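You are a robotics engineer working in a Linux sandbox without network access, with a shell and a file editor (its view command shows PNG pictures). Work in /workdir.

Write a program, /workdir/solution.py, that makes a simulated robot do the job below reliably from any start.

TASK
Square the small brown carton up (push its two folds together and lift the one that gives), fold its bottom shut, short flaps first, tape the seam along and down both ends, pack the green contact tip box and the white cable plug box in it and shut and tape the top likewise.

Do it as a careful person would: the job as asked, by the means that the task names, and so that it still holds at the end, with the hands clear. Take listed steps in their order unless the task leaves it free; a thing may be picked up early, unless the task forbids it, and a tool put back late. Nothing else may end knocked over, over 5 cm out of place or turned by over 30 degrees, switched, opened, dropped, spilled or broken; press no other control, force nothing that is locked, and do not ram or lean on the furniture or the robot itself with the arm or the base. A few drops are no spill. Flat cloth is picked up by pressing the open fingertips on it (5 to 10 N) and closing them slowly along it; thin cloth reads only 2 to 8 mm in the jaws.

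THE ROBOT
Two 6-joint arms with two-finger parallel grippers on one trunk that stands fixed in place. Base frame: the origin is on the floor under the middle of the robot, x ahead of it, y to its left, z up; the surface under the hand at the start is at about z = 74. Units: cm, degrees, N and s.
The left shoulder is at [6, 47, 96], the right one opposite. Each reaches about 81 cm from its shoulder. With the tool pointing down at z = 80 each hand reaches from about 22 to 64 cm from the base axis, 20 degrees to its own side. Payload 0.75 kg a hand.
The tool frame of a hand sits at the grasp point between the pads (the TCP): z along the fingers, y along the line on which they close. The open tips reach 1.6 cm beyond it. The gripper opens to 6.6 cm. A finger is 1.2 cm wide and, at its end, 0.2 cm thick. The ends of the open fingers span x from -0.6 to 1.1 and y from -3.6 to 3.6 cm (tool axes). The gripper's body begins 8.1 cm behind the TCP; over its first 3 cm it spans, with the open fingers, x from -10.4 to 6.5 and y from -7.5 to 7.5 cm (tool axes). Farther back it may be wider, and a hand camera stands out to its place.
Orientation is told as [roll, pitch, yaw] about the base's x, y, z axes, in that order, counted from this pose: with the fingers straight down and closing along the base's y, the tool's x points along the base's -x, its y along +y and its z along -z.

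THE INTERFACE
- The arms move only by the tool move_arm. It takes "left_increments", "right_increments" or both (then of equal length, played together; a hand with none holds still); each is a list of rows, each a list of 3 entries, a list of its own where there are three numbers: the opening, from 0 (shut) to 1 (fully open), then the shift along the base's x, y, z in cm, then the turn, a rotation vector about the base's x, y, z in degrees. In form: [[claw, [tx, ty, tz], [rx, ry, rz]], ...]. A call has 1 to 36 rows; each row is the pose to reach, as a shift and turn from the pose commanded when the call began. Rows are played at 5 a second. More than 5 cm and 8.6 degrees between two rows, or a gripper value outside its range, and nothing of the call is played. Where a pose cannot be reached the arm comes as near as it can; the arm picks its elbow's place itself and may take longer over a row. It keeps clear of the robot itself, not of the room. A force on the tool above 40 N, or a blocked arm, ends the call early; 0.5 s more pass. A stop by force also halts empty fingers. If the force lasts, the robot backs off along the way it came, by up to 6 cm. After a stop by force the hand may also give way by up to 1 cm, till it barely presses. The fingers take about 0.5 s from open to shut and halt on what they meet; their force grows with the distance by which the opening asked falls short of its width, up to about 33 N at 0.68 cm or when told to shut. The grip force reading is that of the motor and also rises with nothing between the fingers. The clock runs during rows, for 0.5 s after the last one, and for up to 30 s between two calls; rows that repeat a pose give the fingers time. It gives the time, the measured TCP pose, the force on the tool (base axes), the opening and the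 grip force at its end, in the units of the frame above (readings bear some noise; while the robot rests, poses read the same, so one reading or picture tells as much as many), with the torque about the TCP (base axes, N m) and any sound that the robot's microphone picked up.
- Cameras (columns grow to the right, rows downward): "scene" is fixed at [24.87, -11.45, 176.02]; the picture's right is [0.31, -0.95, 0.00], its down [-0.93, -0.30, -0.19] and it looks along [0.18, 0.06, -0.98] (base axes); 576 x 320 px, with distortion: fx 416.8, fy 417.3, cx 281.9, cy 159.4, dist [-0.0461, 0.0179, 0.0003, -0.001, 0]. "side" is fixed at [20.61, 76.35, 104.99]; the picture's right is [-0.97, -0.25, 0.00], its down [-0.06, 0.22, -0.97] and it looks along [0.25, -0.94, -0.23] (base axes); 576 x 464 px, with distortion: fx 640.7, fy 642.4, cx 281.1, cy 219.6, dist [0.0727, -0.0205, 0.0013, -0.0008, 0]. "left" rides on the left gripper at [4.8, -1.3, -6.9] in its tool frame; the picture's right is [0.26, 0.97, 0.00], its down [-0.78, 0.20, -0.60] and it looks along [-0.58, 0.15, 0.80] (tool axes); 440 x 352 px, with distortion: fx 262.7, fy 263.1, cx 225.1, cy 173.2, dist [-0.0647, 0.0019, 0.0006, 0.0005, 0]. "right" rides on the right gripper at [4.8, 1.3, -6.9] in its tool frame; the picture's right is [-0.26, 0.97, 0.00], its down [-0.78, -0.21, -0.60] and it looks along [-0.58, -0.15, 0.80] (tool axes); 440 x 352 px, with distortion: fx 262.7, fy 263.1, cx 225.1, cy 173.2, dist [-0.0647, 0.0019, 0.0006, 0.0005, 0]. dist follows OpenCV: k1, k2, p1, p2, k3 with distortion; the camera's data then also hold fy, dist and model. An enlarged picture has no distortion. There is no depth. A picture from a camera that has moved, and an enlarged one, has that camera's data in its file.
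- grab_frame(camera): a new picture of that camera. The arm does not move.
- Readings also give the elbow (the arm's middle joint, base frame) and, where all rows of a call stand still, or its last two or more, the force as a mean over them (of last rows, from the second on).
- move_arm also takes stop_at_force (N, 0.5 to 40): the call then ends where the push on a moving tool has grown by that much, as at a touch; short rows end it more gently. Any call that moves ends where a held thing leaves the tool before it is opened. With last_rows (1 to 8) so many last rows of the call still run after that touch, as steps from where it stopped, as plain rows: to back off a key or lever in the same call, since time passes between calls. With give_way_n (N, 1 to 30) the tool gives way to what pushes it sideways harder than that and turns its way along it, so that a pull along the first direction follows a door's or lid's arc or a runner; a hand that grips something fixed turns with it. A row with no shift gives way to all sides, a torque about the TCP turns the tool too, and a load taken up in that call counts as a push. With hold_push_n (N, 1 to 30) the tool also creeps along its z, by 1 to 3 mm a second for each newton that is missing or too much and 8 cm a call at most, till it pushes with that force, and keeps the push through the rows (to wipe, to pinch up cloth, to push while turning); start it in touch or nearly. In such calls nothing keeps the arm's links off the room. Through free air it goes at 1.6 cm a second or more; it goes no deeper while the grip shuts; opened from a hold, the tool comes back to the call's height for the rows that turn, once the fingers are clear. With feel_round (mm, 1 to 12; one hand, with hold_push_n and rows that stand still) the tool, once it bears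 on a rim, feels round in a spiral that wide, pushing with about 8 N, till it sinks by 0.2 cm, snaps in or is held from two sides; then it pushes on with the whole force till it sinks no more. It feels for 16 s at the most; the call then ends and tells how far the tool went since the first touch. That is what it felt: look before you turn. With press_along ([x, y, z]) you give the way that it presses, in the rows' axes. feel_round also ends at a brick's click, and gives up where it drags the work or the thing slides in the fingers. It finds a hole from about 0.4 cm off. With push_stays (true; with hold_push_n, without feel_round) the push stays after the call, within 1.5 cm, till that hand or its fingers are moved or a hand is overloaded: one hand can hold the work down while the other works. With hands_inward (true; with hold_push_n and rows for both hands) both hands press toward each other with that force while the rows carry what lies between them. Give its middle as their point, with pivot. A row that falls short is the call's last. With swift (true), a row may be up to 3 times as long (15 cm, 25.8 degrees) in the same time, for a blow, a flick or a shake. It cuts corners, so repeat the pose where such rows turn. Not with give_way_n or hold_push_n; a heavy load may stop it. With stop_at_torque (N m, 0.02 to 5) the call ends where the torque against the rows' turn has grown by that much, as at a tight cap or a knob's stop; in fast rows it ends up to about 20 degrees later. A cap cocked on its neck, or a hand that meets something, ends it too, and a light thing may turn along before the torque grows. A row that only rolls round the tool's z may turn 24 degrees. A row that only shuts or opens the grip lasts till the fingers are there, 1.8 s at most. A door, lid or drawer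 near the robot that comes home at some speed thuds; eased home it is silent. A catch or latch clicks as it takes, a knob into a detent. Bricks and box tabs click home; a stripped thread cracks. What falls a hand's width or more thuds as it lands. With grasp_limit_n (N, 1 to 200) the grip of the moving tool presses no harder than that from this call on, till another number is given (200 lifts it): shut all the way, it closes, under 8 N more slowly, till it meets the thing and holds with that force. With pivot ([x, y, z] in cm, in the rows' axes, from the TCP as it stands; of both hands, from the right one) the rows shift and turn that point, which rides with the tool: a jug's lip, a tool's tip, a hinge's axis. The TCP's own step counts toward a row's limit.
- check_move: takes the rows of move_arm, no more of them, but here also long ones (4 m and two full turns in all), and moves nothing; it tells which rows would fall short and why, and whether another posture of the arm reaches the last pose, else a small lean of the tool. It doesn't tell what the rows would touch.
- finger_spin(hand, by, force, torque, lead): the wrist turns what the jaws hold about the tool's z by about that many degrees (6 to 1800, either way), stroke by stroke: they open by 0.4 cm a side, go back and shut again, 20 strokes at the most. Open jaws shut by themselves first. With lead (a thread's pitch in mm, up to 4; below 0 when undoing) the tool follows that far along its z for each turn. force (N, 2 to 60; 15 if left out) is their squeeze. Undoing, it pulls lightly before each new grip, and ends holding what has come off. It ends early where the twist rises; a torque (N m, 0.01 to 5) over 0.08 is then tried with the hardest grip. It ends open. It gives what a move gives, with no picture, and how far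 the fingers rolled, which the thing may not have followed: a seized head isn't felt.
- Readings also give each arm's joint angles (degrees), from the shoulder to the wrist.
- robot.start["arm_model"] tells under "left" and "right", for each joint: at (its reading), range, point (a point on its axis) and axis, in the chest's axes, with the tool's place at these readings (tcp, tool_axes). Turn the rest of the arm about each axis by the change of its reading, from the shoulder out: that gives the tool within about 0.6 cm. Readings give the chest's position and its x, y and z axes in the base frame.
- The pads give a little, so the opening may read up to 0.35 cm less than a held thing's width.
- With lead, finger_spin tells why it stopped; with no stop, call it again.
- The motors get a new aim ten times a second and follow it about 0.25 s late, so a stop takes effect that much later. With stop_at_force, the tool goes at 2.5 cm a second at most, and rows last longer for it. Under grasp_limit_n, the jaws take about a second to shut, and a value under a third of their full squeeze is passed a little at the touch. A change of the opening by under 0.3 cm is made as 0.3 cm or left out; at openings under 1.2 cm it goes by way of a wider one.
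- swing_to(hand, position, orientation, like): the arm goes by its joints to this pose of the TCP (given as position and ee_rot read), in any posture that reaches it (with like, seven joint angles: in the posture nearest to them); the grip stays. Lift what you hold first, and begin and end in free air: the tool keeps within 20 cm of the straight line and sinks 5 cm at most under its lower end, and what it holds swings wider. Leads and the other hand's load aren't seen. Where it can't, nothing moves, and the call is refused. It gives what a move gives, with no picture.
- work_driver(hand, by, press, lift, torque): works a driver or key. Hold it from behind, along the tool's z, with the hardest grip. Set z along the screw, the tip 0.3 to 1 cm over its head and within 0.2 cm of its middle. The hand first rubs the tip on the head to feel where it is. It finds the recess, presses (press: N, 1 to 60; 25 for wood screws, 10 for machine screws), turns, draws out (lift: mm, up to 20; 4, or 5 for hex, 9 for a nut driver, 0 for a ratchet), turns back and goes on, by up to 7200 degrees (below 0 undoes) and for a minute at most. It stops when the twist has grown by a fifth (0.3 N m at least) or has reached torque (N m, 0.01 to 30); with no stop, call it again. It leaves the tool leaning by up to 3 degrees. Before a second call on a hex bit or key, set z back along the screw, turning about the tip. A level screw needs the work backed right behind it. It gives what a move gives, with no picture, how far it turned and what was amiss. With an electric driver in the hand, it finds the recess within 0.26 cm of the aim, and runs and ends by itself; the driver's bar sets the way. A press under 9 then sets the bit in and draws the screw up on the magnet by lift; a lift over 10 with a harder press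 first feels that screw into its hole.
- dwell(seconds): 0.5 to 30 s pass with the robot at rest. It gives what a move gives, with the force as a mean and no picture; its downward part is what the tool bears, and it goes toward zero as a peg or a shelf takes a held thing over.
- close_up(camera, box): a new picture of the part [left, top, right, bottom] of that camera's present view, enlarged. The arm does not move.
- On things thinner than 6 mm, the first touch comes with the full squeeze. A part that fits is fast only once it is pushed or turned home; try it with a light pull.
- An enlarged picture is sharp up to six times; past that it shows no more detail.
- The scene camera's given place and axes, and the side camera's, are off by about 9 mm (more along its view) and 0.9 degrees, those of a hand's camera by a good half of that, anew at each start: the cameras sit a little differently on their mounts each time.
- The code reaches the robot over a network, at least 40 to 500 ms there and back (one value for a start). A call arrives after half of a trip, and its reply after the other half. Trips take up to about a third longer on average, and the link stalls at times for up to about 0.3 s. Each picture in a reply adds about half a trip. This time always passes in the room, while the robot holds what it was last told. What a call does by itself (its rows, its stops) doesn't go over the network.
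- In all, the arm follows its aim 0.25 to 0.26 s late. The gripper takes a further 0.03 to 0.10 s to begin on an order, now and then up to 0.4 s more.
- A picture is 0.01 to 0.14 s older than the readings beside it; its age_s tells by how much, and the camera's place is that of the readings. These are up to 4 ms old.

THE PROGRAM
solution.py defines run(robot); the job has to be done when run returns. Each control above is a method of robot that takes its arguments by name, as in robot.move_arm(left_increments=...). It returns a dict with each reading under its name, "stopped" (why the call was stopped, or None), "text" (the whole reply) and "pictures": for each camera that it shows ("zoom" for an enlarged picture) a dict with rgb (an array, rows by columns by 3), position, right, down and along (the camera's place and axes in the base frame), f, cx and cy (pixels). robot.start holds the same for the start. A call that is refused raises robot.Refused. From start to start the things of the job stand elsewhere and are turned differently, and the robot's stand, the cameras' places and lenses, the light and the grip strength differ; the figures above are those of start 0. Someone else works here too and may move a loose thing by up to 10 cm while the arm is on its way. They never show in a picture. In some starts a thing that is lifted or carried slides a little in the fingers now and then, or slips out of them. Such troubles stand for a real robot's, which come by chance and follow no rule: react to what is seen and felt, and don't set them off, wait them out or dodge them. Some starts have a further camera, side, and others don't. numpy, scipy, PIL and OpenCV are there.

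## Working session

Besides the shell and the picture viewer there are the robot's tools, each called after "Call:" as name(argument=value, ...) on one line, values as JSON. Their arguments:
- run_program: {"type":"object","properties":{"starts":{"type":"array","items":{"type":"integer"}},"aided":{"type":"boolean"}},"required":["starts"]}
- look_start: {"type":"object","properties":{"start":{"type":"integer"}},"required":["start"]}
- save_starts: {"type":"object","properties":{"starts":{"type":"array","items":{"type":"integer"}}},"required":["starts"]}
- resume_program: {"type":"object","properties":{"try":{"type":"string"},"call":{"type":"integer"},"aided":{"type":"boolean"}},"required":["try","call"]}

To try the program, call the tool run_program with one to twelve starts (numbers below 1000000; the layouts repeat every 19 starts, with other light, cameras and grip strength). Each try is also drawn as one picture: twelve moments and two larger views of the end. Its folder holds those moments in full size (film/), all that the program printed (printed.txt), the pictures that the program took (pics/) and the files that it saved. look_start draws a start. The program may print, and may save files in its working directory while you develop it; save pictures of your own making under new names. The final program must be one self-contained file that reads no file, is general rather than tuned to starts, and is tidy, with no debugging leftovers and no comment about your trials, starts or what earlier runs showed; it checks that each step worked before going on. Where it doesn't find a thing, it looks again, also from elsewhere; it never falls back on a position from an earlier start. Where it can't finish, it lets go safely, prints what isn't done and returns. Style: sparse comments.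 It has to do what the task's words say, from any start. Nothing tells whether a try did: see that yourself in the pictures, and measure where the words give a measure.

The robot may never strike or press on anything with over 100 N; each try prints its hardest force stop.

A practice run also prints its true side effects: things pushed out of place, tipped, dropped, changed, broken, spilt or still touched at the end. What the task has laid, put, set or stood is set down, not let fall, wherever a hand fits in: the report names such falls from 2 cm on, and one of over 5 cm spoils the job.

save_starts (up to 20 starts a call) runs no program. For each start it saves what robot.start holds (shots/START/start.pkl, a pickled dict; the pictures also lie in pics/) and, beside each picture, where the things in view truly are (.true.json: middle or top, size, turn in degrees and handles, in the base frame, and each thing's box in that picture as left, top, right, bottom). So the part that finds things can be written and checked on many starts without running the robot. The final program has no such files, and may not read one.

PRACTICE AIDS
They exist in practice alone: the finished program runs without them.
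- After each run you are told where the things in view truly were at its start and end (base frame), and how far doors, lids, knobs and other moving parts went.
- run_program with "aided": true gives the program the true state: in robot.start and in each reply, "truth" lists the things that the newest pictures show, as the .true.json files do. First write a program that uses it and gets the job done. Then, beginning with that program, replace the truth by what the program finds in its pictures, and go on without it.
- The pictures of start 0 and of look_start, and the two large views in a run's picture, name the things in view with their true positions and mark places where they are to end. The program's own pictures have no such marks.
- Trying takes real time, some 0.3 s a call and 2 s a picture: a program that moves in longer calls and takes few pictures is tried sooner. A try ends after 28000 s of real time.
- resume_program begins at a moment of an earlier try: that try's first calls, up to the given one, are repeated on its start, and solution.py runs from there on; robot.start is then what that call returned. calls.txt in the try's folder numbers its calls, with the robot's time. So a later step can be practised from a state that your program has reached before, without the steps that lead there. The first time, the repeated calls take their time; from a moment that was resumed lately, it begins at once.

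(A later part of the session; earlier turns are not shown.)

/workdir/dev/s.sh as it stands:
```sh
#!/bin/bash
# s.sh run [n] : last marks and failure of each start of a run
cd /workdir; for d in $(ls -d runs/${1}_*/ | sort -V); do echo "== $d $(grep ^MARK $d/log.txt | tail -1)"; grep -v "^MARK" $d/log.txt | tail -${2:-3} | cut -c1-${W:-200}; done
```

Call:
run_program(starts=[1,3,4,7,13,2,5,11], aided=true)

```text
start 1: the program ran to its end; ended at 1534 s after 976 calls; force stops 0; side effects: none; picture: runs/095_start1/film.png
truly, at the start (base frame, cm): green contact tip box middle [46.7, 13.8, 75.7], turned 57.0 degrees; small brown carton inside top [44.1, -10.1, 82.8], turned -72.0 degrees; white cable plug box middle [58.4, 14.1, 76.2], turned 93.0 degrees; small brown carton front bottom flap middle [39.4, -11.6, 74.2], turned to 0.0 degrees (shut 90.0, open 0.0); small brown carton left bottom flap middle [38.7, -8.2, 74.9], turned to 0.0 degrees (shut 90.0, open 0.0); small brown carton back bottom flap middle [44.5, -27.8, 75.2], turned to 0.0 degrees (shut 90.0, open 0.0); small brown carton left wall middle [47.3, -5.4, 74.9], turned to 2.0 degrees (shut 90.0, open 0.0); small brown carton right bottom flap middle [46.0, -31.0, 74.5], turned to -0.0 degrees (shut 90.0, open 0.0); small brown carton back wall middle [53.5, -25.0, 75.2], turned to 178.0 degrees (shut 90.0, open 0.0); small brown carton right wall middle [54.6, -28.3, 74.5], turned to 2.0 degrees (shut 90.0, open 0.0); small brown carton left top flap middle [55.8, -2.7, 74.9], turned to 0.0 degrees (shut 90.0, open 0.0); small brown carton front top flap middle [57.3, -5.9, 74.2], turned to 0.0 degrees (shut 90.0, open 0.0); small brown carton back top flap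 middle [62.4, -22.1, 75.2], turned to 0.0 degrees (shut 90.0, open 0.0); small brown carton right top flap middle [63.1, -25.6, 74.5], turned to -0.0 degrees (shut 90.0, open 0.0); folded orange t-shirt middle [61.0, 46.6, 76.9], turned -89.0 degrees; folded orange t-shirt middle [61.6, 45.8, 74.9], turned -91.0 degrees
truly, at the end (base frame, cm): small brown carton middle [40.3, -20.4, 79.2], turned 129.0 degrees; green contact tip box middle [50.6, -12.6, 76.5], turned 130.0 degrees; small brown carton inside top [47.0, -15.0, 74.8], turned 129.0 degrees; white cable plug box middle [44.6, -18.0, 77.0], turned 129.0 degrees
truly, parts that move: small brown carton front bottom flap turns from 90 (shut) to 0 (open) degrees: 0 at the start, -1.8 to 90.3 on the way, 90 at the end; small brown carton left bottom flap turns from 90 (shut) to 0 (open) degrees: 0 at the start, 0 to 119.6 on the way, 89.7 at the end; small brown carton back bottom flap turns from 90 (shut) to 0 (open) degrees: 0 at the start, -2.8 to 90.3 on the way, 90 at the end; small brown carton left wall turns from 90 (shut) to 0 (open) degrees: 2 at the start, 2 to 135 on the way, 88.9 at the end; small brown carton right bottom flap turns from 90 (shut) to 0 (open) degrees: -0 at the start, -0.2 to 108.7 on the way, 89.7 at the end; small brown carton back wall turns from 90 (shut) to 0 (open) degrees: 178 at the start, 45 to 178 on the way, 91.1 at the end; small brown carton right wall turns from 90 (shut) to 0 (open) degrees: 2 at the start, 2 to 135 on the way, 88.9 at the end; small brown carton left top flap turns from 90 (shut) to 0 (open) degrees: 0 at the start, 0 to 119.4 on the way, 90 at the end
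Trying again: the tape does not take.
Trying again: the tape does not take.
Trying again: the tape does not take.

start 3: the program ran to its end; ended at 929 s after 469 calls; force stops 0; side effects: sp carton back bottom is still touched; sp carton front bottom is still touched; picture: runs/095_start3/film.png
truly, at the start (base frame, cm): green contact tip box middle [48.6, 15.7, 75.7], turned 107.0 degrees; small brown carton inside top [49.5, -16.7, 82.8], turned -91.0 degrees; white cable plug box middle [63.1, 6.2, 76.2], turned -92.0 degrees; small brown carton back bottom flap middle [44.2, -33.6, 75.2], turned to 0.0 degrees (shut 90.0, open 0.0); small brown carton front bottom flap middle [44.5, -16.6, 74.2], turned to 0.0 degrees (shut 90.0, open 0.0); small brown carton left bottom flap middle [45.0, -13.1, 74.9], turned to 0.0 degrees (shut 90.0, open 0.0); small brown carton right bottom flap middle [44.5, -37.2, 74.5], turned to -0.0 degrees (shut 90.0, open 0.0); small brown carton back wall middle [53.6, -33.8, 75.2], turned to 178.0 degrees (shut 90.0, open 0.0); small brown carton left wall middle [54.0, -13.3, 74.9], turned to 2.0 degrees (shut 90.0, open 0.0); small brown carton right wall middle [53.5, -37.4, 74.5], turned to 2.0 degrees (shut 90.0, open 0.0); folded orange t-shirt middle [61.0, 41.6, 76.9], turned -89.0 degrees; small brown carton back top flap middle [63.0, -34.0, 75.2], turned to 0.0 degrees (shut 90.0, open 0.0); small brown carton front top flap middle [63.3, -17.0, 74.2], turned to 0.0 degrees (shut 90.0, open 0.0); small brown carton left top flap middle [63.0, -13.5, 74.9], turned to 0.0 degrees (shut 90.0, open 0.0); folded orange t-shirt middle [61.6, 40.8, 74.9], turned -91.0 degrees; small brown carton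 right top flap middle [62.5, -37.5, 74.5], turned to -0.0 degrees (shut 90.0, open 0.0)
truly, at the end (base frame, cm): small brown carton middle [54.1, -7.6, 87.6], turned 133.0 degrees; green contact tip box middle [56.0, 24.6, 75.7], turned 50.0 degrees; small brown carton inside top [47.7, -13.4, 92.1], turned 133.0 degrees; white cable plug box middle [40.9, 24.1, 76.2], turned -90.0 degrees; small brown carton right bottom flap middle [42.2, -7.6, 92.3], turned to 90.0 degrees (shut 90.0, open 0.0); small brown carton back bottom flap middle [44.3, -16.2, 92.7], turned to 90.3 degrees (shut 90.0, open 0.0); small brown carton front bottom flap middle [50.9, -10.5, 92.7], turned to 90.3 degrees (shut 90.0, open 0.0); small brown carton right wall middle [39.3, -4.4, 87.6], turned to 89.1 degrees (shut 90.0, open 0.0); small brown carton back wall middle [41.1, -19.1, 87.6], turned to 90.9 degrees (shut 90.0, open 0.0); small brown carton left bottom flap middle [52.9, -19.1, 92.3], turned to 90.0 degrees (shut 90.0, open 0.0); small brown carton left wall middle [55.8, -22.3, 87.6], turned to 89.1 degrees (shut 90.0, open 0.0); small brown carton right top flap middle [39.4, -4.4, 78.6], turned to 0.7 degrees (shut 90.0, open 0.0); small brown carton back top flap middle [41.2, -19.0, 78.3], turned to 2.3 degrees (shut 90.0, open 0.0); small brown carton front top flap middle [54.1, -7.5, 78.3], turned to -0.5 degrees (shut 90.0, open 0.0); small brown carton left top flap middle [55.8, -22.3, 78.6], turned to 0.0 degrees (shut 90.0, open 0.0)
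truly, parts that move: small brown carton back bottom flap turns from 90 (shut) to 0 (open) degrees: 0 at the start, -3.1 to 90.3 on the way, 90.3 at the end; small brown carton front bottom flap turns from 90 (shut) to 0 (open) degrees: 0 at the start, -0.3 to 90.3 on the way, 90.3 at the end; small brown carton left bottom flap turns from 90 (shut) to 0 (open) degrees: 0 at the start, 0 to 116.6 on the way, 90 at the end; small brown carton right bottom flap turns from 90 (shut) to 0 (open) degrees: -0 at the start, -0 to 119.5 on the way, 90 at the end; small brown carton back wall turns from 90 (shut) to 0 (open) degrees: 178 at the start, 45 to 178 on the way, 90.9 at the end; small brown carton left wall turns from 90 (shut) to 0 (open) degrees: 2 at the start, 2 to 135 on the way, 89.1 at the end; small brown carton right wall turns from 90 (shut) to 0 (open) degrees: 2 at the start, 2 to 135 on the way, 89.1 at the end; small brown carton back top flap turns from 90 (shut) to 0 (open) degrees: 0 at the start, -1.2 to 3.3 on the way, 2.3 at the end
Trying again: the tape gun does not sit well in the hand.
Trying again: the tape gun does not sit well in the hand.
Trying again: the tape gun does not sit well in the hand.
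Trying again: the tape gun does not sit well in the hand.
Trying again: cannot take hold of the tape gun.
Trying again: cannot take hold of the tape gun.

start 4: the program ran to its end; ended at 1292 s after 751 calls; force stops 1, the hardest at 40 N; side effects: none; picture: runs/095_start4/film.png
truly, at the start (base frame, cm): small brown carton middle [42.5, -26.7, 74.2], turned -103.0 degrees; green contact tip box middle [38.2, 9.6, 75.7], turned 139.0 degrees; small brown carton inside top [38.2, -25.8, 82.8], turned -103.0 degrees; white cable plug box middle [54.9, 1.2, 76.2], turned -30.0 degrees; small brown carton back bottom flap middle [29.7, -41.3, 75.2], turned to 0.0 degrees (shut 90.0, open 0.0); small brown carton front bottom flap middle [33.4, -24.7, 74.2], turned to 0.0 degrees (shut 90.0, open 0.0); small brown carton left bottom flap middle [34.5, -21.4, 74.9], turned to 0.0 degrees (shut 90.0, open 0.0); small brown carton back wall middle [38.8, -43.3, 75.2], turned to 178.0 degrees (shut 90.0, open 0.0); small brown carton right bottom flap middle [29.3, -44.8, 74.5], turned to -0.0 degrees (shut 90.0, open 0.0); small brown carton left wall middle [43.3, -23.3, 74.9], turned to 2.0 degrees (shut 90.0, open 0.0); small brown carton back top flap middle [48.0, -45.4, 75.2], turned to 0.0 degrees (shut 90.0, open 0.0); folded orange t-shirt middle [51.0, 36.6, 76.9], turned -89.0 degrees; small brown carton front top flap middle [51.7, -28.8, 74.2], turned to 0.0 degrees (shut 90.0, open 0.0); small brown carton left top flap middle [52.1, -25.3, 74.9], turned to 0.0 degrees (shut 90.0, open 0.0); folded orange t-shirt middle [51.6, 35.8, 74.9], turned -91.0 degrees
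truly, at the end (base frame, cm): small brown carton middle [41.3, -12.7, 87.6], turned -49.0 degrees; green contact tip box middle [33.1, 16.6, 75.7], turned 140.0 degrees; small brown carton inside top [47.9, -7.1, 92.1], turned -49.0 degrees; white cable plug box middle [54.8, 13.6, 76.2], turned -89.0 degrees; small brown carton front bottom flap middle [44.6, -9.9, 92.7], turned to 89.7 degrees (shut 90.0, open 0.0); small brown carton left bottom flap middle [42.8, -1.3, 92.3], turned to 89.7 degrees (shut 90.0, open 0.0); small brown carton back bottom flap middle [51.4, -4.5, 92.7], turned to 89.7 degrees (shut 90.0, open 0.0); small brown carton left wall middle [40.1, 2.1, 87.6], turned to 88.9 degrees (shut 90.0, open 0.0); small brown carton right bottom flap middle [53.1, -13.1, 92.3], turned to 89.7 degrees (shut 90.0, open 0.0); small brown carton back wall middle [54.7, -1.7, 87.6], turned to 91.1 degrees (shut 90.0, open 0.0); small brown carton front top flap middle [41.2, -12.8, 78.3], turned to -1.8 degrees (shut 90.0, open 0.0); small brown carton left top flap middle [40.1, 2.1, 78.7], turned to -0.0 degrees (shut 90.0, open 0.0); small brown carton back top flap middle [54.6, -1.7, 78.3], turned to 0.6 degrees (shut 90.0, open 0.0); small brown carton right top flap middle [55.9, -16.5, 78.7], turned to 0.0 degrees (shut 90.0, open 0.0)
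truly, parts that move: small brown carton back bottom flap turns from 90 (shut) to 0 (open) degrees: 0 at the start, -2.3 to 90.3 on the way, 89.7 at the end; small brown carton front bottom flap turns from 90 (shut) to 0 (open) degrees: 0 at the start, -5.9 to 90.3 on the way, 89.7 at the end; small brown carton left bottom flap turns from 90 (shut) to 0 (open) degrees: 0 at the start, -0.9 to 116 on the way, 89.7 at the end; small brown carton back wall turns from 90 (shut) to 0 (open) degrees: 178 at the start, 45 to 178 on the way, 91.1 at the end; small brown carton right bottom flap turns from 90 (shut) to 0 (open) degrees: -0 at the start, -0 to 117.8 on the way, 89.7 at the end; small brown carton left wall turns from 90 (shut) to 0 (open) degrees: 2 at the start, 2 to 135 on the way, 88.9 at the end; small brown carton back top flap turns from 90 (shut) to 0 (open) degrees: 0 at the start, -2.1 to 5.3 on the way, 0.6 at the end; small brown carton front top flap turns from 90 (shut) to 0 (open) degrees: 0 at the start, -14.7 to 4.5 on the way, -1.8 at the end
Trying again: the arm was stopped: stopped in row 24 (left hand): the force on the tool passed its limit at 40 N (the readings are from after the stop) (hand on the other arm); the commanded pose is now the measured one.
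Trying again: the tape does not take.
Trying again: the tape does not take.
Trying again: the tape does not take.
Trying again: the tape does not take.
Trying again: the tape does not take.

start 7: the program ran to its end; ended at 2003 s after 911 calls; force stops 0; side effects: sp carton back top is still touched; sp carton front top is still touched; picture: runs/095_start7/film.png
truly, at the start (base frame, cm): green contact tip box middle [42.8, 25.3, 75.7], turned 3.0 degrees; small brown carton inside top [38.3, -13.9, 82.8], turned -75.0 degrees; white cable plug box middle [55.4, 13.8, 76.2], turned 111.0 degrees; small brown carton front bottom flap middle [33.5, -15.1, 74.2], turned to 0.0 degrees (shut 90.0, open 0.0); small brown carton left bottom flap middle [33.0, -11.7, 74.9], turned to 0.0 degrees (shut 90.0, open 0.0); small brown carton left wall middle [41.7, -9.3, 74.9], turned to 2.0 degrees (shut 90.0, open 0.0); small brown carton back bottom flap middle [37.9, -31.6, 75.2], turned to 0.0 degrees (shut 90.0, open 0.0); small brown carton back wall middle [47.0, -29.2, 75.2], turned to 178.0 degrees (shut 90.0, open 0.0); small brown carton left top flap middle [50.4, -7.0, 74.9], turned to 0.0 degrees (shut 90.0, open 0.0); small brown carton front top flap middle [51.7, -10.3, 74.2], turned to 0.0 degrees (shut 90.0, open 0.0); small brown carton right bottom flap middle [39.2, -34.9, 74.5], turned to -0.0 degrees (shut 90.0, open 0.0); small brown carton right wall middle [47.9, -32.6, 74.5], turned to 2.0 degrees (shut 90.0, open 0.0); small brown carton back top flap middle [56.0, -26.7, 75.2], turned to 0.0 degrees (shut 90.0, open 0.0); folded orange t-shirt middle [51.0, 51.6, 76.9], turned -89.0 degrees; folded orange t-shirt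 middle [51.6, 50.8, 74.9], turned -91.0 degrees; red tape gun middle [53.2, -48.1, 76.9], turned 10.0 degrees
truly, at the end (base frame, cm): small brown carton middle [32.2, -22.9, 79.2], turned 131.0 degrees; green contact tip box middle [41.5, -14.5, 76.5], turned -46.0 degrees; small brown carton inside top [38.8, -17.2, 74.8], turned 131.0 degrees; white cable plug box middle [36.4, -20.4, 77.0], turned 130.0 degrees; small brown carton back top flap middle [41.9, -14.1, 84.3], turned to 90.2 degrees (shut 90.0, open 0.0); small brown carton right top flap middle [33.6, -11.1, 83.9], turned to 90.0 degrees (shut 90.0, open 0.0); small brown carton front top flap middle [35.5, -20.1, 84.3], turned to 90.3 degrees (shut 90.0, open 0.0); small brown carton back wall middle [45.2, -11.3, 79.2], turned to 91.1 degrees (shut 90.0, open 0.0); small brown carton left top flap middle [43.8, -23.1, 83.9], turned to 90.0 degrees (shut 90.0, open 0.0); small brown carton right wall middle [30.7, -7.9, 79.2], turned to 88.9 degrees (shut 90.0, open 0.0); small brown carton right bottom flap middle [33.6, -11.1, 74.5], turned to 89.7 degrees (shut 90.0, open 0.0); small brown carton back bottom flap middle [41.9, -14.1, 74.2], turned to 90.0 degrees (shut 90.0, open 0.0); small brown carton front bottom flap middle [35.5, -20.1, 74.2], turned to 90.0 degrees (shut 90.0, open 0.0); small brown carton left bottom flap middle [43.8, -23.1, 74.5], turned to 89.7 degrees (shut 90.0, open 0.0); small brown carton left wall middle [46.6, -26.3, 79.2], turned to 88.9 degrees (shut 90.0, open 0.0); red tape gun middle [53.4, -48.5, 76.9], turned 10.0 degrees
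truly, parts that move: small brown carton front bottom flap turns from 90 (shut) to 0 (open) degrees: 0 at the start, -0.5 to 90.3 on the way, 90 at the end; small brown carton left bottom flap turns from 90 (shut) to 0 (open) degrees: 0 at the start, 0 to 116.5 on the way, 89.7 at the end; small brown carton left wall turns from 90 (shut) to 0 (open) degrees: 2 at the start, 2 to 135 on the way, 88.9 at the end; small brown carton back bottom flap turns from 90 (shut) to 0 (open) degrees: 0 at the start, -2.6 to 90.3 on the way, 90 at the end; small brown carton back wall turns from 90 (shut) to 0 (open) degrees: 178 at the start, 45 to 178 on the way, 91.1 at the end; small brown carton left top flap turns from 90 (shut) to 0 (open) degrees: 0 at the start, 0 to 118.9 on the way, 90 at the end; small brown carton front top flap turns from 90 (shut) to 0 (open) degrees: 0 at the start, -1.6 to 90.3 on the way, 90.3 at the end; small brown carton right bottom flap turns from 90 (shut) to 0 (open) degrees: -0 at the start, -0.3 to 117.7 on the way, 89.7 at the end
Trying again: the tape gun does not sit well in the hand.
Trying again: the tape gun does not sit well in the hand.
Trying again: the tape gun does not sit well in the hand.
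Trying again: the tape gun does not sit well in the hand.
Trying again: the tape gun does not sit well in the hand.
Trying again: the tape gun does not sit well in the hand.
Trying again: the tape gun does not sit well in the hand.
Trying again: the tape gun does not sit well in the hand.
Trying again: the tape gun does not sit well in the hand.

start 13: the program ran to its end; ended at 263 s after 142 calls; force stops 1, the hardest at 40 N; side effects: sp carton right is still touched; sp carton back is still touched; sp carton left is still touched; picture: runs/095_start13/film.png
truly, at the start (base frame, cm): small brown carton middle [49.5, -30.1, 74.2], turned -82.0 degrees; green contact tip box middle [37.1, -3.1, 75.7], turned -113.0 degrees; small brown carton inside top [45.1, -30.7, 82.8], turned -82.0 degrees; white cable plug box middle [55.0, 2.5, 76.2], turned -81.0 degrees; small brown carton back bottom flap middle [42.6, -48.2, 75.2], turned to 0.0 degrees (shut 90.0, open 0.0); small brown carton right bottom flap middle [43.5, -51.6, 74.5], turned to -0.0 degrees (shut 90.0, open 0.0); small brown carton front bottom flap middle [40.2, -31.4, 74.2], turned to 0.0 degrees (shut 90.0, open 0.0); small brown carton back wall middle [51.9, -46.9, 75.2], turned to 178.0 degrees (shut 90.0, open 0.0); small brown carton left bottom flap middle [40.1, -27.9, 74.9], turned to 0.0 degrees (shut 90.0, open 0.0); small brown carton left wall middle [49.0, -26.6, 74.9], turned to 2.0 degrees (shut 90.0, open 0.0); folded orange t-shirt middle [51.0, 31.6, 76.9], turned -89.0 degrees; small brown carton back top flap middle [61.2, -45.6, 75.2], turned to 0.0 degrees (shut 90.0, open 0.0); folded orange t-shirt middle [51.6, 30.8, 74.9], turned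 -91.0 degrees; small brown carton front top flap middle [58.8, -28.7, 74.2], turned to 0.0 degrees (shut 90.0, open 0.0); small brown carton left top flap middle [57.9, -25.3, 74.9], turned to 0.0 degrees (shut 90.0, open 0.0); red tape gun middle [48.5, -68.5, 76.9], turned -7.0 degrees
truly, at the end (base frame, cm): small brown carton middle [45.0, -11.1, 74.5], turned -88.0 degrees; green contact tip box middle [32.6, 14.3, 75.7], turned -45.0 degrees; small brown carton inside top [40.7, -11.3, 83.3], turned -88.0 degrees; white cable plug box middle [55.6, 10.1, 76.2], turned -60.0 degrees; small brown carton right wall middle [45.6, -25.8, 82.6], turned to 73.5 degrees (shut 90.0, open 0.0); small brown carton left wall middle [44.9, -1.4, 83.1], turned to 73.5 degrees (shut 90.0, open 0.0); small brown carton back wall middle [45.5, -16.1, 91.1], turned to 106.5 degrees (shut 90.0, open 0.0); small brown carton right bottom flap middle [36.6, -26.0, 82.7], turned to 0.0 degrees (shut 90.0, open 0.0); small brown carton left top flap middle [53.9, -1.2, 82.9], turned to 0.0 degrees (shut 90.0, open 0.0); small brown carton left bottom flap middle [35.9, -1.7, 83.3], turned to 0.0 degrees (shut 90.0, open 0.0); small brown carton right top flap middle [54.6, -25.5, 82.4], turned to -0.0 degrees (shut 90.0, open 0.0); small brown carton back bottom flap middle [36.1, -16.4, 91.3], turned to 0.0 degrees (shut 90.0, open 0.0); small brown carton back top flap middle [54.8, -15.9, 90.9], turned to 0.0 degrees (shut 90.0, open 0.0); small brown carton front top flap middle [54.4, -10.8, 74.4], turned to 0.8 degrees (shut 90.0, open 0.0); small brown carton front bottom flap middle [35.6, -11.3, 74.7], turned to 0.2 degrees (shut 90.0, open 0.0); folded orange t-shirt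 middle [52.0, 31.4, 74.9], turned -93.0 degrees
truly, parts that move: small brown carton back bottom flap turns from 90 (shut) to 0 (open) degrees: 0 at the start, 0 to 0 on the way, 0 at the end; small brown carton right bottom flap turns from 90 (shut) to 0 (open) degrees: -0 at the start, -0 to -0 on the way, 0 at the end; small brown carton front bottom flap turns from 90 (shut) to 0 (open) degrees: 0 at the start, 0 to 0.2 on the way, 0.2 at the end; small brown carton back wall turns from 90 (shut) to 0 (open) degrees: 178 at the start, 105.8 to 178 on the way, 106.5 at the end; small brown carton left bottom flap turns from 90 (shut) to 0 (open) degrees: 0 at the start, 0 to 0 on the way, 0 at the end; small brown carton left wall turns from 90 (shut) to 0 (open) degrees: 2 at the start, 2 to 74.2 on the way, 73.5 at the end; small brown carton back top flap turns from 90 (shut) to 0 (open) degrees: 0 at the start, 0 to 0 on the way, 0 at the end; small brown carton front top flap turns from 90 (shut) to 0 (open) degrees: 0 at the start, 0 to 0.8 on the way, 0.8 at the end

start 2: the program ran to its end; ended at 303 s after 149 calls; force stops 1, the hardest at 40 N; side effects: sp carton right is still touched; sp carton back is still touched; sp carton left is still touched; picture: runs/095_start2/film.png
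truly, at the start (base frame, cm): green contact tip box middle [36.7, 11.3, 75.7], turned 149.0 degrees; small brown carton inside top [41.6, -26.4, 82.8], turned -94.0 degrees; white cable plug box middle [56.5, 13.4, 76.2], turned 59.0 degrees; small brown carton back wall middle [44.9, -43.7, 75.2], turned to 178.0 degrees (shut 90.0, open 0.0); small brown carton back top flap middle [54.2, -44.3, 75.2], turned to 0.0 degrees (shut 90.0, open 0.0); small brown carton back bottom flap middle [35.5, -43.1, 75.2], turned to 0.0 degrees (shut 90.0, open 0.0); small brown carton right wall middle [44.6, -47.2, 74.5], turned to 2.0 degrees (shut 90.0, open 0.0); small brown carton right bottom flap middle [35.7, -46.6, 74.5], turned to -0.0 degrees (shut 90.0, open 0.0); small brown carton left wall middle [46.3, -23.2, 74.9], turned to 2.0 degrees (shut 90.0, open 0.0); folded orange t-shirt middle [51.0, 41.6, 76.9], turned -89.0 degrees; small brown carton front top flap middle [55.4, -27.4, 74.2], turned to 0.0 degrees (shut 90.0, open 0.0); small brown carton front bottom flap middle [36.7, -26.1, 74.2], turned to 0.0 degrees (shut 90.0, open 0.0); small brown carton left top flap middle [55.2, -23.9, 74.9], turned to 0.0 degrees (shut 90.0, open 0.0); small brown carton left bottom flap middle [37.3, -22.6, 74.9], turned to 0.0 degrees (shut 90.0, open 0.0); folded orange t-shirt middle [51.6, 40.8, 74.9], turned -91.0 degrees; red tape gun middle [47.9, -60.8, 76.9], turned -24.0 degrees
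truly, at the end (base frame, cm): small brown carton middle [45.6, -10.9, 74.5], turned -90.0 degrees; green contact tip box middle [32.8, 16.3, 75.7], turned 135.0 degrees; small brown carton inside top [41.4, -11.0, 83.3], turned -90.0 degrees; white cable plug box middle [43.8, 22.3, 76.2], turned -178.0 degrees; small brown carton right wall middle [45.9, -25.6, 82.5], turned to 73.3 degrees (shut 90.0, open 0.0); small brown carton left wall middle [45.8, -1.3, 83.1], turned to 73.3 degrees (shut 90.0, open 0.0); small brown carton back wall middle [46.1, -16.0, 91.1], turned to 106.7 degrees (shut 90.0, open 0.0); small brown carton right bottom flap middle [36.9, -25.7, 82.8], turned to 0.0 degrees (shut 90.0, open 0.0); small brown carton left bottom flap middle [36.8, -1.3, 83.3], turned to 0.0 degrees (shut 90.0, open 0.0); small brown carton left top flap middle [54.7, -1.2, 82.8], turned to 0.0 degrees (shut 90.0, open 0.0); small brown carton right top flap middle [54.9, -25.6, 82.3], turned to -0.0 degrees (shut 90.0, open 0.0); small brown carton back bottom flap middle [36.7, -16.1, 91.3], turned to 0.0 degrees (shut 90.0, open 0.0); small brown carton back top flap middle [55.5, -15.9, 90.8], turned to 0.0 degrees (shut 90.0, open 0.0); small brown carton front bottom flap middle [36.2, -10.9, 74.8], turned to 0.1 degrees (shut 90.0, open 0.0); small brown carton front top flap middle [55.0, -10.8, 74.4], turned to 1.6 degrees (shut 90.0, open 0.0); red tape gun middle [47.9, -60.8, 76.9], turned -24.0 degrees
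truly, parts that move: small brown carton back wall turns from 90 (shut) to 0 (open) degrees: 178 at the start, 105.4 to 178 on the way, 106.7 at the end; small brown carton back top flap turns from 90 (shut) to 0 (open) degrees: 0 at the start, 0 to 0 on the way, 0 at the end; small brown carton back bottom flap turns from 90 (shut) to 0 (open) degrees: 0 at the start, 0 to 0 on the way, 0 at the end; small brown carton right wall turns from 90 (shut) to 0 (open) degrees: 2 at the start, 2 to 74.6 on the way, 73.3 at the end; small brown carton right bottom flap turns from 90 (shut) to 0 (open) degrees: -0 at the start, -0 to -0 on the way, 0 at the end; small brown carton left wall turns from 90 (shut) to 0 (open) degrees: 2 at the start, 2 to 74.6 on the way, 73.3 at the end; small brown carton front top flap turns from 90 (shut) to 0 (open) degrees: 0 at the start, 0 to 1.6 on the way, 1.6 at the end; small brown carton front bottom flap turns from 90 (shut) to 0 (open) degrees: 0 at the start, 0 to 0.1 on the way, 0.1 at the end

start 5: the program ran to its end; ended at 28 s after 18 calls; force stops 0; side effects: none; picture: runs/095_start5/film.png
truly, at the start (base frame, cm): green contact tip box middle [41.3, 15.6, 75.7], turned 108.0 degrees; small brown carton inside top [46.5, -16.0, 82.8], turned -90.0 degrees; white cable plug box middle [55.7, 9.4, 76.2], turned -78.0 degrees; small brown carton left bottom flap middle [42.0, -12.5, 74.9], turned to 0.0 degrees (shut 90.0, open 0.0); small brown carton front bottom flap middle [41.6, -16.0, 74.2], turned to 0.0 degrees (shut 90.0, open 0.0); small brown carton back bottom flap middle [41.6, -33.0, 75.2], turned to 0.0 degrees (shut 90.0, open 0.0); small brown carton left wall middle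 [51.0, -12.5, 74.9], turned to 2.0 degrees (shut 90.0, open 0.0); small brown carton right bottom flap middle [42.0, -36.5, 74.5], turned to -0.0 degrees (shut 90.0, open 0.0); small brown carton back wall middle [51.0, -33.0, 75.2], turned to 178.0 degrees (shut 90.0, open 0.0); small brown carton left top flap middle [60.0, -12.5, 74.9], turned to 0.0 degrees (shut 90.0, open 0.0); small brown carton right wall middle [51.0, -36.5, 74.5], turned to 2.0 degrees (shut 90.0, open 0.0); small brown carton front top flap middle [60.4, -16.0, 74.2], turned to 0.0 degrees (shut 90.0, open 0.0)
truly, at the end (base frame, cm): green contact tip box middle [41.3, 15.6, 75.7], turned 108.0 degrees; small brown carton inside top [46.5, -16.0, 82.8], turned -90.0 degrees; white cable plug box middle [55.7, 9.4, 76.2], turned -78.0 degrees; small brown carton front bottom flap middle [41.6, -16.0, 74.2], turned to 0.0 degrees (shut 90.0, open 0.0); small brown carton left bottom flap middle [42.0, -12.5, 74.9], turned to 0.0 degrees (shut 90.0, open 0.0); small brown carton back bottom flap middle [41.6, -33.0, 75.2], turned to 0.0 degrees (shut 90.0, open 0.0); small brown carton right bottom flap middle [42.0, -36.5, 74.5], turned to -0.0 degrees (shut 90.0, open 0.0); small brown carton left wall middle [51.0, -12.5, 74.9], turned to 2.0 degrees (shut 90.0, open 0.0); small brown carton back wall middle [51.0, -33.0, 75.2], turned to 178.0 degrees (shut 90.0, open 0.0); small brown carton right wall middle [51.0, -36.5, 74.5], turned to 2.0 degrees (shut 90.0, open 0.0); small brown carton left top flap middle [60.0, -12.5, 74.9], turned to 0.0 degrees (shut 90.0, open 0.0); small brown carton front top flap middle [60.4, -16.0, 74.2], turned to 0.0 degrees (shut 90.0, open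 0.0); small brown carton back top flap middle [60.4, -33.0, 75.2], turned to 0.0 degrees (shut 90.0, open 0.0); small brown carton right top flap middle [60.0, -36.5, 74.5], turned to -0.0 degrees (shut 90.0, open 0.0)
truly, parts that move: small brown carton left bottom flap turns from 90 (shut) to 0 (open) degrees: 0 at the start, 0 to 0 on the way, 0 at the end; small brown carton front bottom flap turns from 90 (shut) to 0 (open) degrees: 0 at the start, 0 to 0 on the way, 0 at the end; small brown carton back bottom flap turns from 90 (shut) to 0 (open) degrees: 0 at the start, 0 to 0 on the way, 0 at the end; small brown carton left wall turns from 90 (shut) to 0 (open) degrees: 2 at the start, 2 to 2 on the way, 2 at the end; small brown carton right bottom flap turns from 90 (shut) to 0 (open) degrees: -0 at the start, -0 to -0 on the way, -0 at the end; small brown carton back wall turns from 90 (shut) to 0 (open) degrees: 178 at the start, 178 to 178 on the way, 178 at the end; small brown carton left top flap turns from 90 (shut) to 0 (open) degrees: 0 at the start, 0 to 0 on the way, 0 at the end; small brown carton right wall turns from 90 (shut) to 0 (open) degrees: 2 at the start, 2 to 2 on the way, 2 at the end

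start 11: the program ran to its end; ended at 354 s after 252 calls; force stops 0; side effects: none; picture: runs/095_start11/film.png
truly, at the start (base frame, cm): small brown carton middle [36.2, -7.4, 74.2], turned -84.0 degrees; green contact tip box middle [37.4, 21.5, 75.7], turned 102.0 degrees; small brown carton inside top [31.7, -7.8, 82.8], turned -84.0 degrees; white cable plug box middle [49.2, 14.2, 76.2], turned -141.0 degrees; small brown carton back wall middle [37.9, -24.3, 75.2], turned to 178.0 degrees (shut 90.0, open 0.0); small brown carton back top flap middle [47.2, -23.4, 75.2], turned to 0.0 degrees (shut 90.0, open 0.0); small brown carton right wall middle [38.2, -27.8, 74.5], turned to 2.0 degrees (shut 90.0, open 0.0); small brown carton left wall middle [35.8, -3.9, 74.9], turned to 2.0 degrees (shut 90.0, open 0.0); small brown carton back bottom flap middle [28.5, -25.2, 75.2], turned to 0.0 degrees (shut 90.0, open 0.0); small brown carton front top flap middle [45.5, -6.5, 74.2], turned to 0.0 degrees (shut 90.0, open 0.0); small brown carton right top flap middle [47.2, -26.9, 74.5], turned to -0.0 degrees (shut 90.0, open 0.0); small brown carton left top flap middle [44.8, -3.0, 74.9], turned to 0.0 degrees (shut 90.0, open 0.0); small brown carton front bottom flap middle [26.8, -8.3, 74.2], turned to 0.0 degrees (shut 90.0, open 0.0); small brown carton right bottom flap middle [29.3, -28.7, 74.5], turned to -0.0 degrees (shut 90.0, open 0.0); small brown carton left bottom flap middle [26.9, -4.8, 74.9], turned to 0.0 degrees (shut 90.0, open 0.0); carton leaflet middle [71.0, -21.0, 87.3], turned -90.0 degrees
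truly, at the end (base frame, cm): small brown carton middle [47.2, -15.9, 74.2], turned -89.0 degrees; green contact tip box middle [37.4, 21.5, 75.7], turned 102.0 degrees; small brown carton inside top [42.8, -16.0, 82.8], turned -89.0 degrees; white cable plug box middle [52.2, 22.8, 76.2], turned 170.0 degrees; small brown carton back wall middle [47.2, -15.9, 91.5], turned to 90.1 degrees (shut 90.0, open 0.0); small brown carton back bottom flap middle [37.8, -16.1, 91.3], turned to 3.7 degrees (shut 90.0, open 0.0); small brown carton left wall middle [47.0, -3.7, 82.9], turned to 89.9 degrees (shut 90.0, open 0.0); small brown carton left bottom flap middle [38.1, -3.8, 82.9], turned to -1.5 degrees (shut 90.0, open 0.0); small brown carton back top flap middle [56.6, -15.8, 91.5], turned to 0.1 degrees (shut 90.0, open 0.0); small brown carton left top flap middle [56.0, -3.6, 82.9], turned to 0.0 degrees (shut 90.0, open 0.0); small brown carton front bottom flap middle [37.8, -16.1, 74.2], turned to 0.9 degrees (shut 90.0, open 0.0); small brown carton right wall middle [47.4, -28.1, 82.9], turned to 89.9 degrees (shut 90.0, open 0.0); small brown carton right bottom flap middle [38.4, -28.2, 82.8], turned to -0.0 degrees (shut 90.0, open 0.0); small brown carton front top flap middle [56.6, -15.8, 74.2], turned to 1.0 degrees (shut 90.0, open 0.0); small brown carton right top flap middle [56.4, -28.0, 82.8], turned to 0.1 degrees (shut 90.0, open 0.0); carton leaflet middle [71.0, -21.0, 87.3], turned -90.0 degrees
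truly, parts that move: small brown carton back wall turns from 90 (shut) to 0 (open) degrees: 178 at the start, 45 to 178 on the way, 90.1 at the end; small brown carton back top flap turns from 90 (shut) to 0 (open) degrees: 0 at the start, 0 to 0.1 on the way, 0.1 at the end; small brown carton right wall turns from 90 (shut) to 0 (open) degrees: 2 at the start, 2 to 135 on the way, 89.9 at the end; small brown carton left wall turns from 90 (shut) to 0 (open) degrees: 2 at the start, 2 to 135 on the way, 89.9 at the end; small brown carton back bottom flap turns from 90 (shut) to 0 (open) degrees: 0 at the start, 0 to 19.4 on the way, 3.7 at the end; small brown carton front top flap turns from 90 (shut) to 0 (open) degrees: 0 at the start, 0 to 1 on the way, 1 at the end; small brown carton right top flap turns from 90 (shut) to 0 (open) degrees: -0 at the start, -0 to 0.1 on the way, 0.1 at the end; small brown carton left top flap turns from 90 (shut) to 0 (open) degrees: 0 at the start, 0 to 0 on the way, 0 at the end
```

```bash
cd /workdir; W=260 dev/s.sh 095 5
```

```text
== runs/095_start1/ MARK tapeT 976
  seen -3 0.76
  seen -5 0.77
  seen -7 0.78
  seen -9 0.78
  seen -11 0.76
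== runs/095_start2/ MARK clear_boxes 94
   144 41  F l[10. -7.  3.] r[-1. -1. -4.] l[-0.08 -0.63  0.02] r[-0.53  0.94 -0.5 ] W41.0 c:[45.4, -11.4, 74.4] y-90.0 t1
   146 59  F l[ 8. -5.  5.] r[-1. -6. -1.] l[-0.16 -0.4   0.05] r[-0.32  0.18 -0.53] W53.0 c:[45.4, -11.2, 75.1] y-90.0 t3
   148 78  F l[-1.  5. 13.] r[ -4. -10.   3.] l[-0.07 -0.07  0.09] r[ 0.01 -0.39 -0.36] W69.0 c:[45.5, -10.9, 75.0] y-90.0 t2
  >> 149 stopped in row 3 (right hand): the force on the tool passed its limit at 40 N (the readings are from after the stop); the commanded pose is now the measured one
FAILED the arm was stopped: stopped in row 3 (right hand): the force on the tool passed its limit at 40 N (the readings are from after the stop); the commanded pose is now the measured one @ square_up>bend_over>raise_walls>squeeze>press>move>play
== runs/095_start3/ MARK fold_long_flaps 330
  >> 460 right hand out of reach, approached as far as the arm can: row 1 (row 1: the arm can't take that pose from this posture; short by 1.3 cm and 3.0 degrees)
   461 gun l[-0.22 -0.32 -0.3 ] r[0. 0. 0.] W89.1 backB:90 backT:2 c:[54.1, -7.6, 87.6] y133.0 t90 frontB:90 leftB:90 rightB:90
  RETRY cannot take hold of the tape gun tape>take_gun
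  see 469 tape  2 [ 59.2 -59.8 -16.3] 
FAILED the seam is not taped all along @ tape
== runs/095_start4/ MARK fold_long_flaps 304
   738 ((-1, 1.6), 0.4, 1.2) roller [ -2.5 -12.5  -1.1] dev [-1. 14.  1.] e [-0.1  0.4 -1.8] w 2.18 c [ 48.   -7.1 -49. ]
   740 ((-1, 1.6), 0.4, 1.6) roller [ -2.6 -12.4  -1.4] dev [-1. 13.  1.] e [-0.   0.3 -1.7] w 2.18 c [ 48.   -7.1 -49. ]
  RETRY the tape does not take tape>lay_tape>roll
  see 751 tape  2 [ 55.9 -68.8  -2.9] 
FAILED the seam is not taped all along @ tape
== runs/095_start5/ 
  see 11 flat  2 None near [ 52. -15. -90.] 
  see 12 flat  2 None near [ 52. -15. -90.] 
  see 17 flat  2 None near [ 51. -14. -90.] 
  see 18 flat  2 None near [ 51. -14. -90.] 
FAILED cannot find the flat carton @ survey>search
== runs/095_start7/ MARK fold_long_flapsT 745
  hold [ 5.48 -0.42 -1.12] [0.87 0.96 0.35] 0.67
  hold [ 3.51 -0.88 -0.29] [0.88 0.88 0.3 ] 0.88
  RETRY the tape gun does not sit well in the hand tape>lay_tape>bring_gun
  see 911 tape  2 [ 56.7 -47.6   7.5] [ 0.1 -0.7 -2.5]
FAILED the seam is not taped all along @ tape
== runs/095_start11/ MARK stand_up 247
   237 pinched 0.0 l[-0.36  0.02 -0.25] r[-0.22  0.26 -0.38] W89.9 backB:4 c:[47.2, -15.9, 74.2] y-89.0 t0
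   239 carried 0.0 l[-0.39  0.04 -0.22] r[-0.19  0.35  0.17] W89.9 backB:4 c:[47.2, -15.9, 74.2] y-89.0 t0
  see 246 carto 1 [ 42.4 -15.9 -89.    1.1   0.    3.5   2.6] [-13.5  -0.2   0. ]
  see 250 carto 2 [ 42.4 -15.7 -88.9   0.2  -7.7   8.6   4.4] [-13.5   0.1   0.1]
FAILED missed the flap @ brace>pinch
== runs/095_start13/ MARK clear_boxes 86
   137 39  F l[ 8. -6.  2.] r[-0. -0. -5.] l[-0.06 -0.55  0.08] r[-0.42  1.   -0.56] W39.4 c:[45.0, -11.5, 74.5] y-89.0 t2
   139 59  F l[ 6. -5.  4.] r[-0. -5. -1.] l[ 0.   -0.3   0.24] r[-0.24  0.11 -0.42] W52.3 c:[45.0, -11.3, 75.2] y-88.0 t3
   141 78  F l[-3.  8. 15.] r[-1. -9.  2.] l[0.04 0.03 0.27] r[ 0.   -0.29 -0.49] W70.7 c:[45.0, -11.1, 74.9] y-88.0 t1
  >> 142 stopped in row 3 (right hand): the force on the tool passed its limit at 40 N (the readings are from after the stop); the commanded pose is now the measured one
FAILED the arm was stopped: stopped in row 3 (right hand): the force on the tool passed its limit at 40 N (the readings are from after the stop); the commanded pose is now the measured one @ square_up>bend_over>raise_walls>squeeze>press>move>play
```

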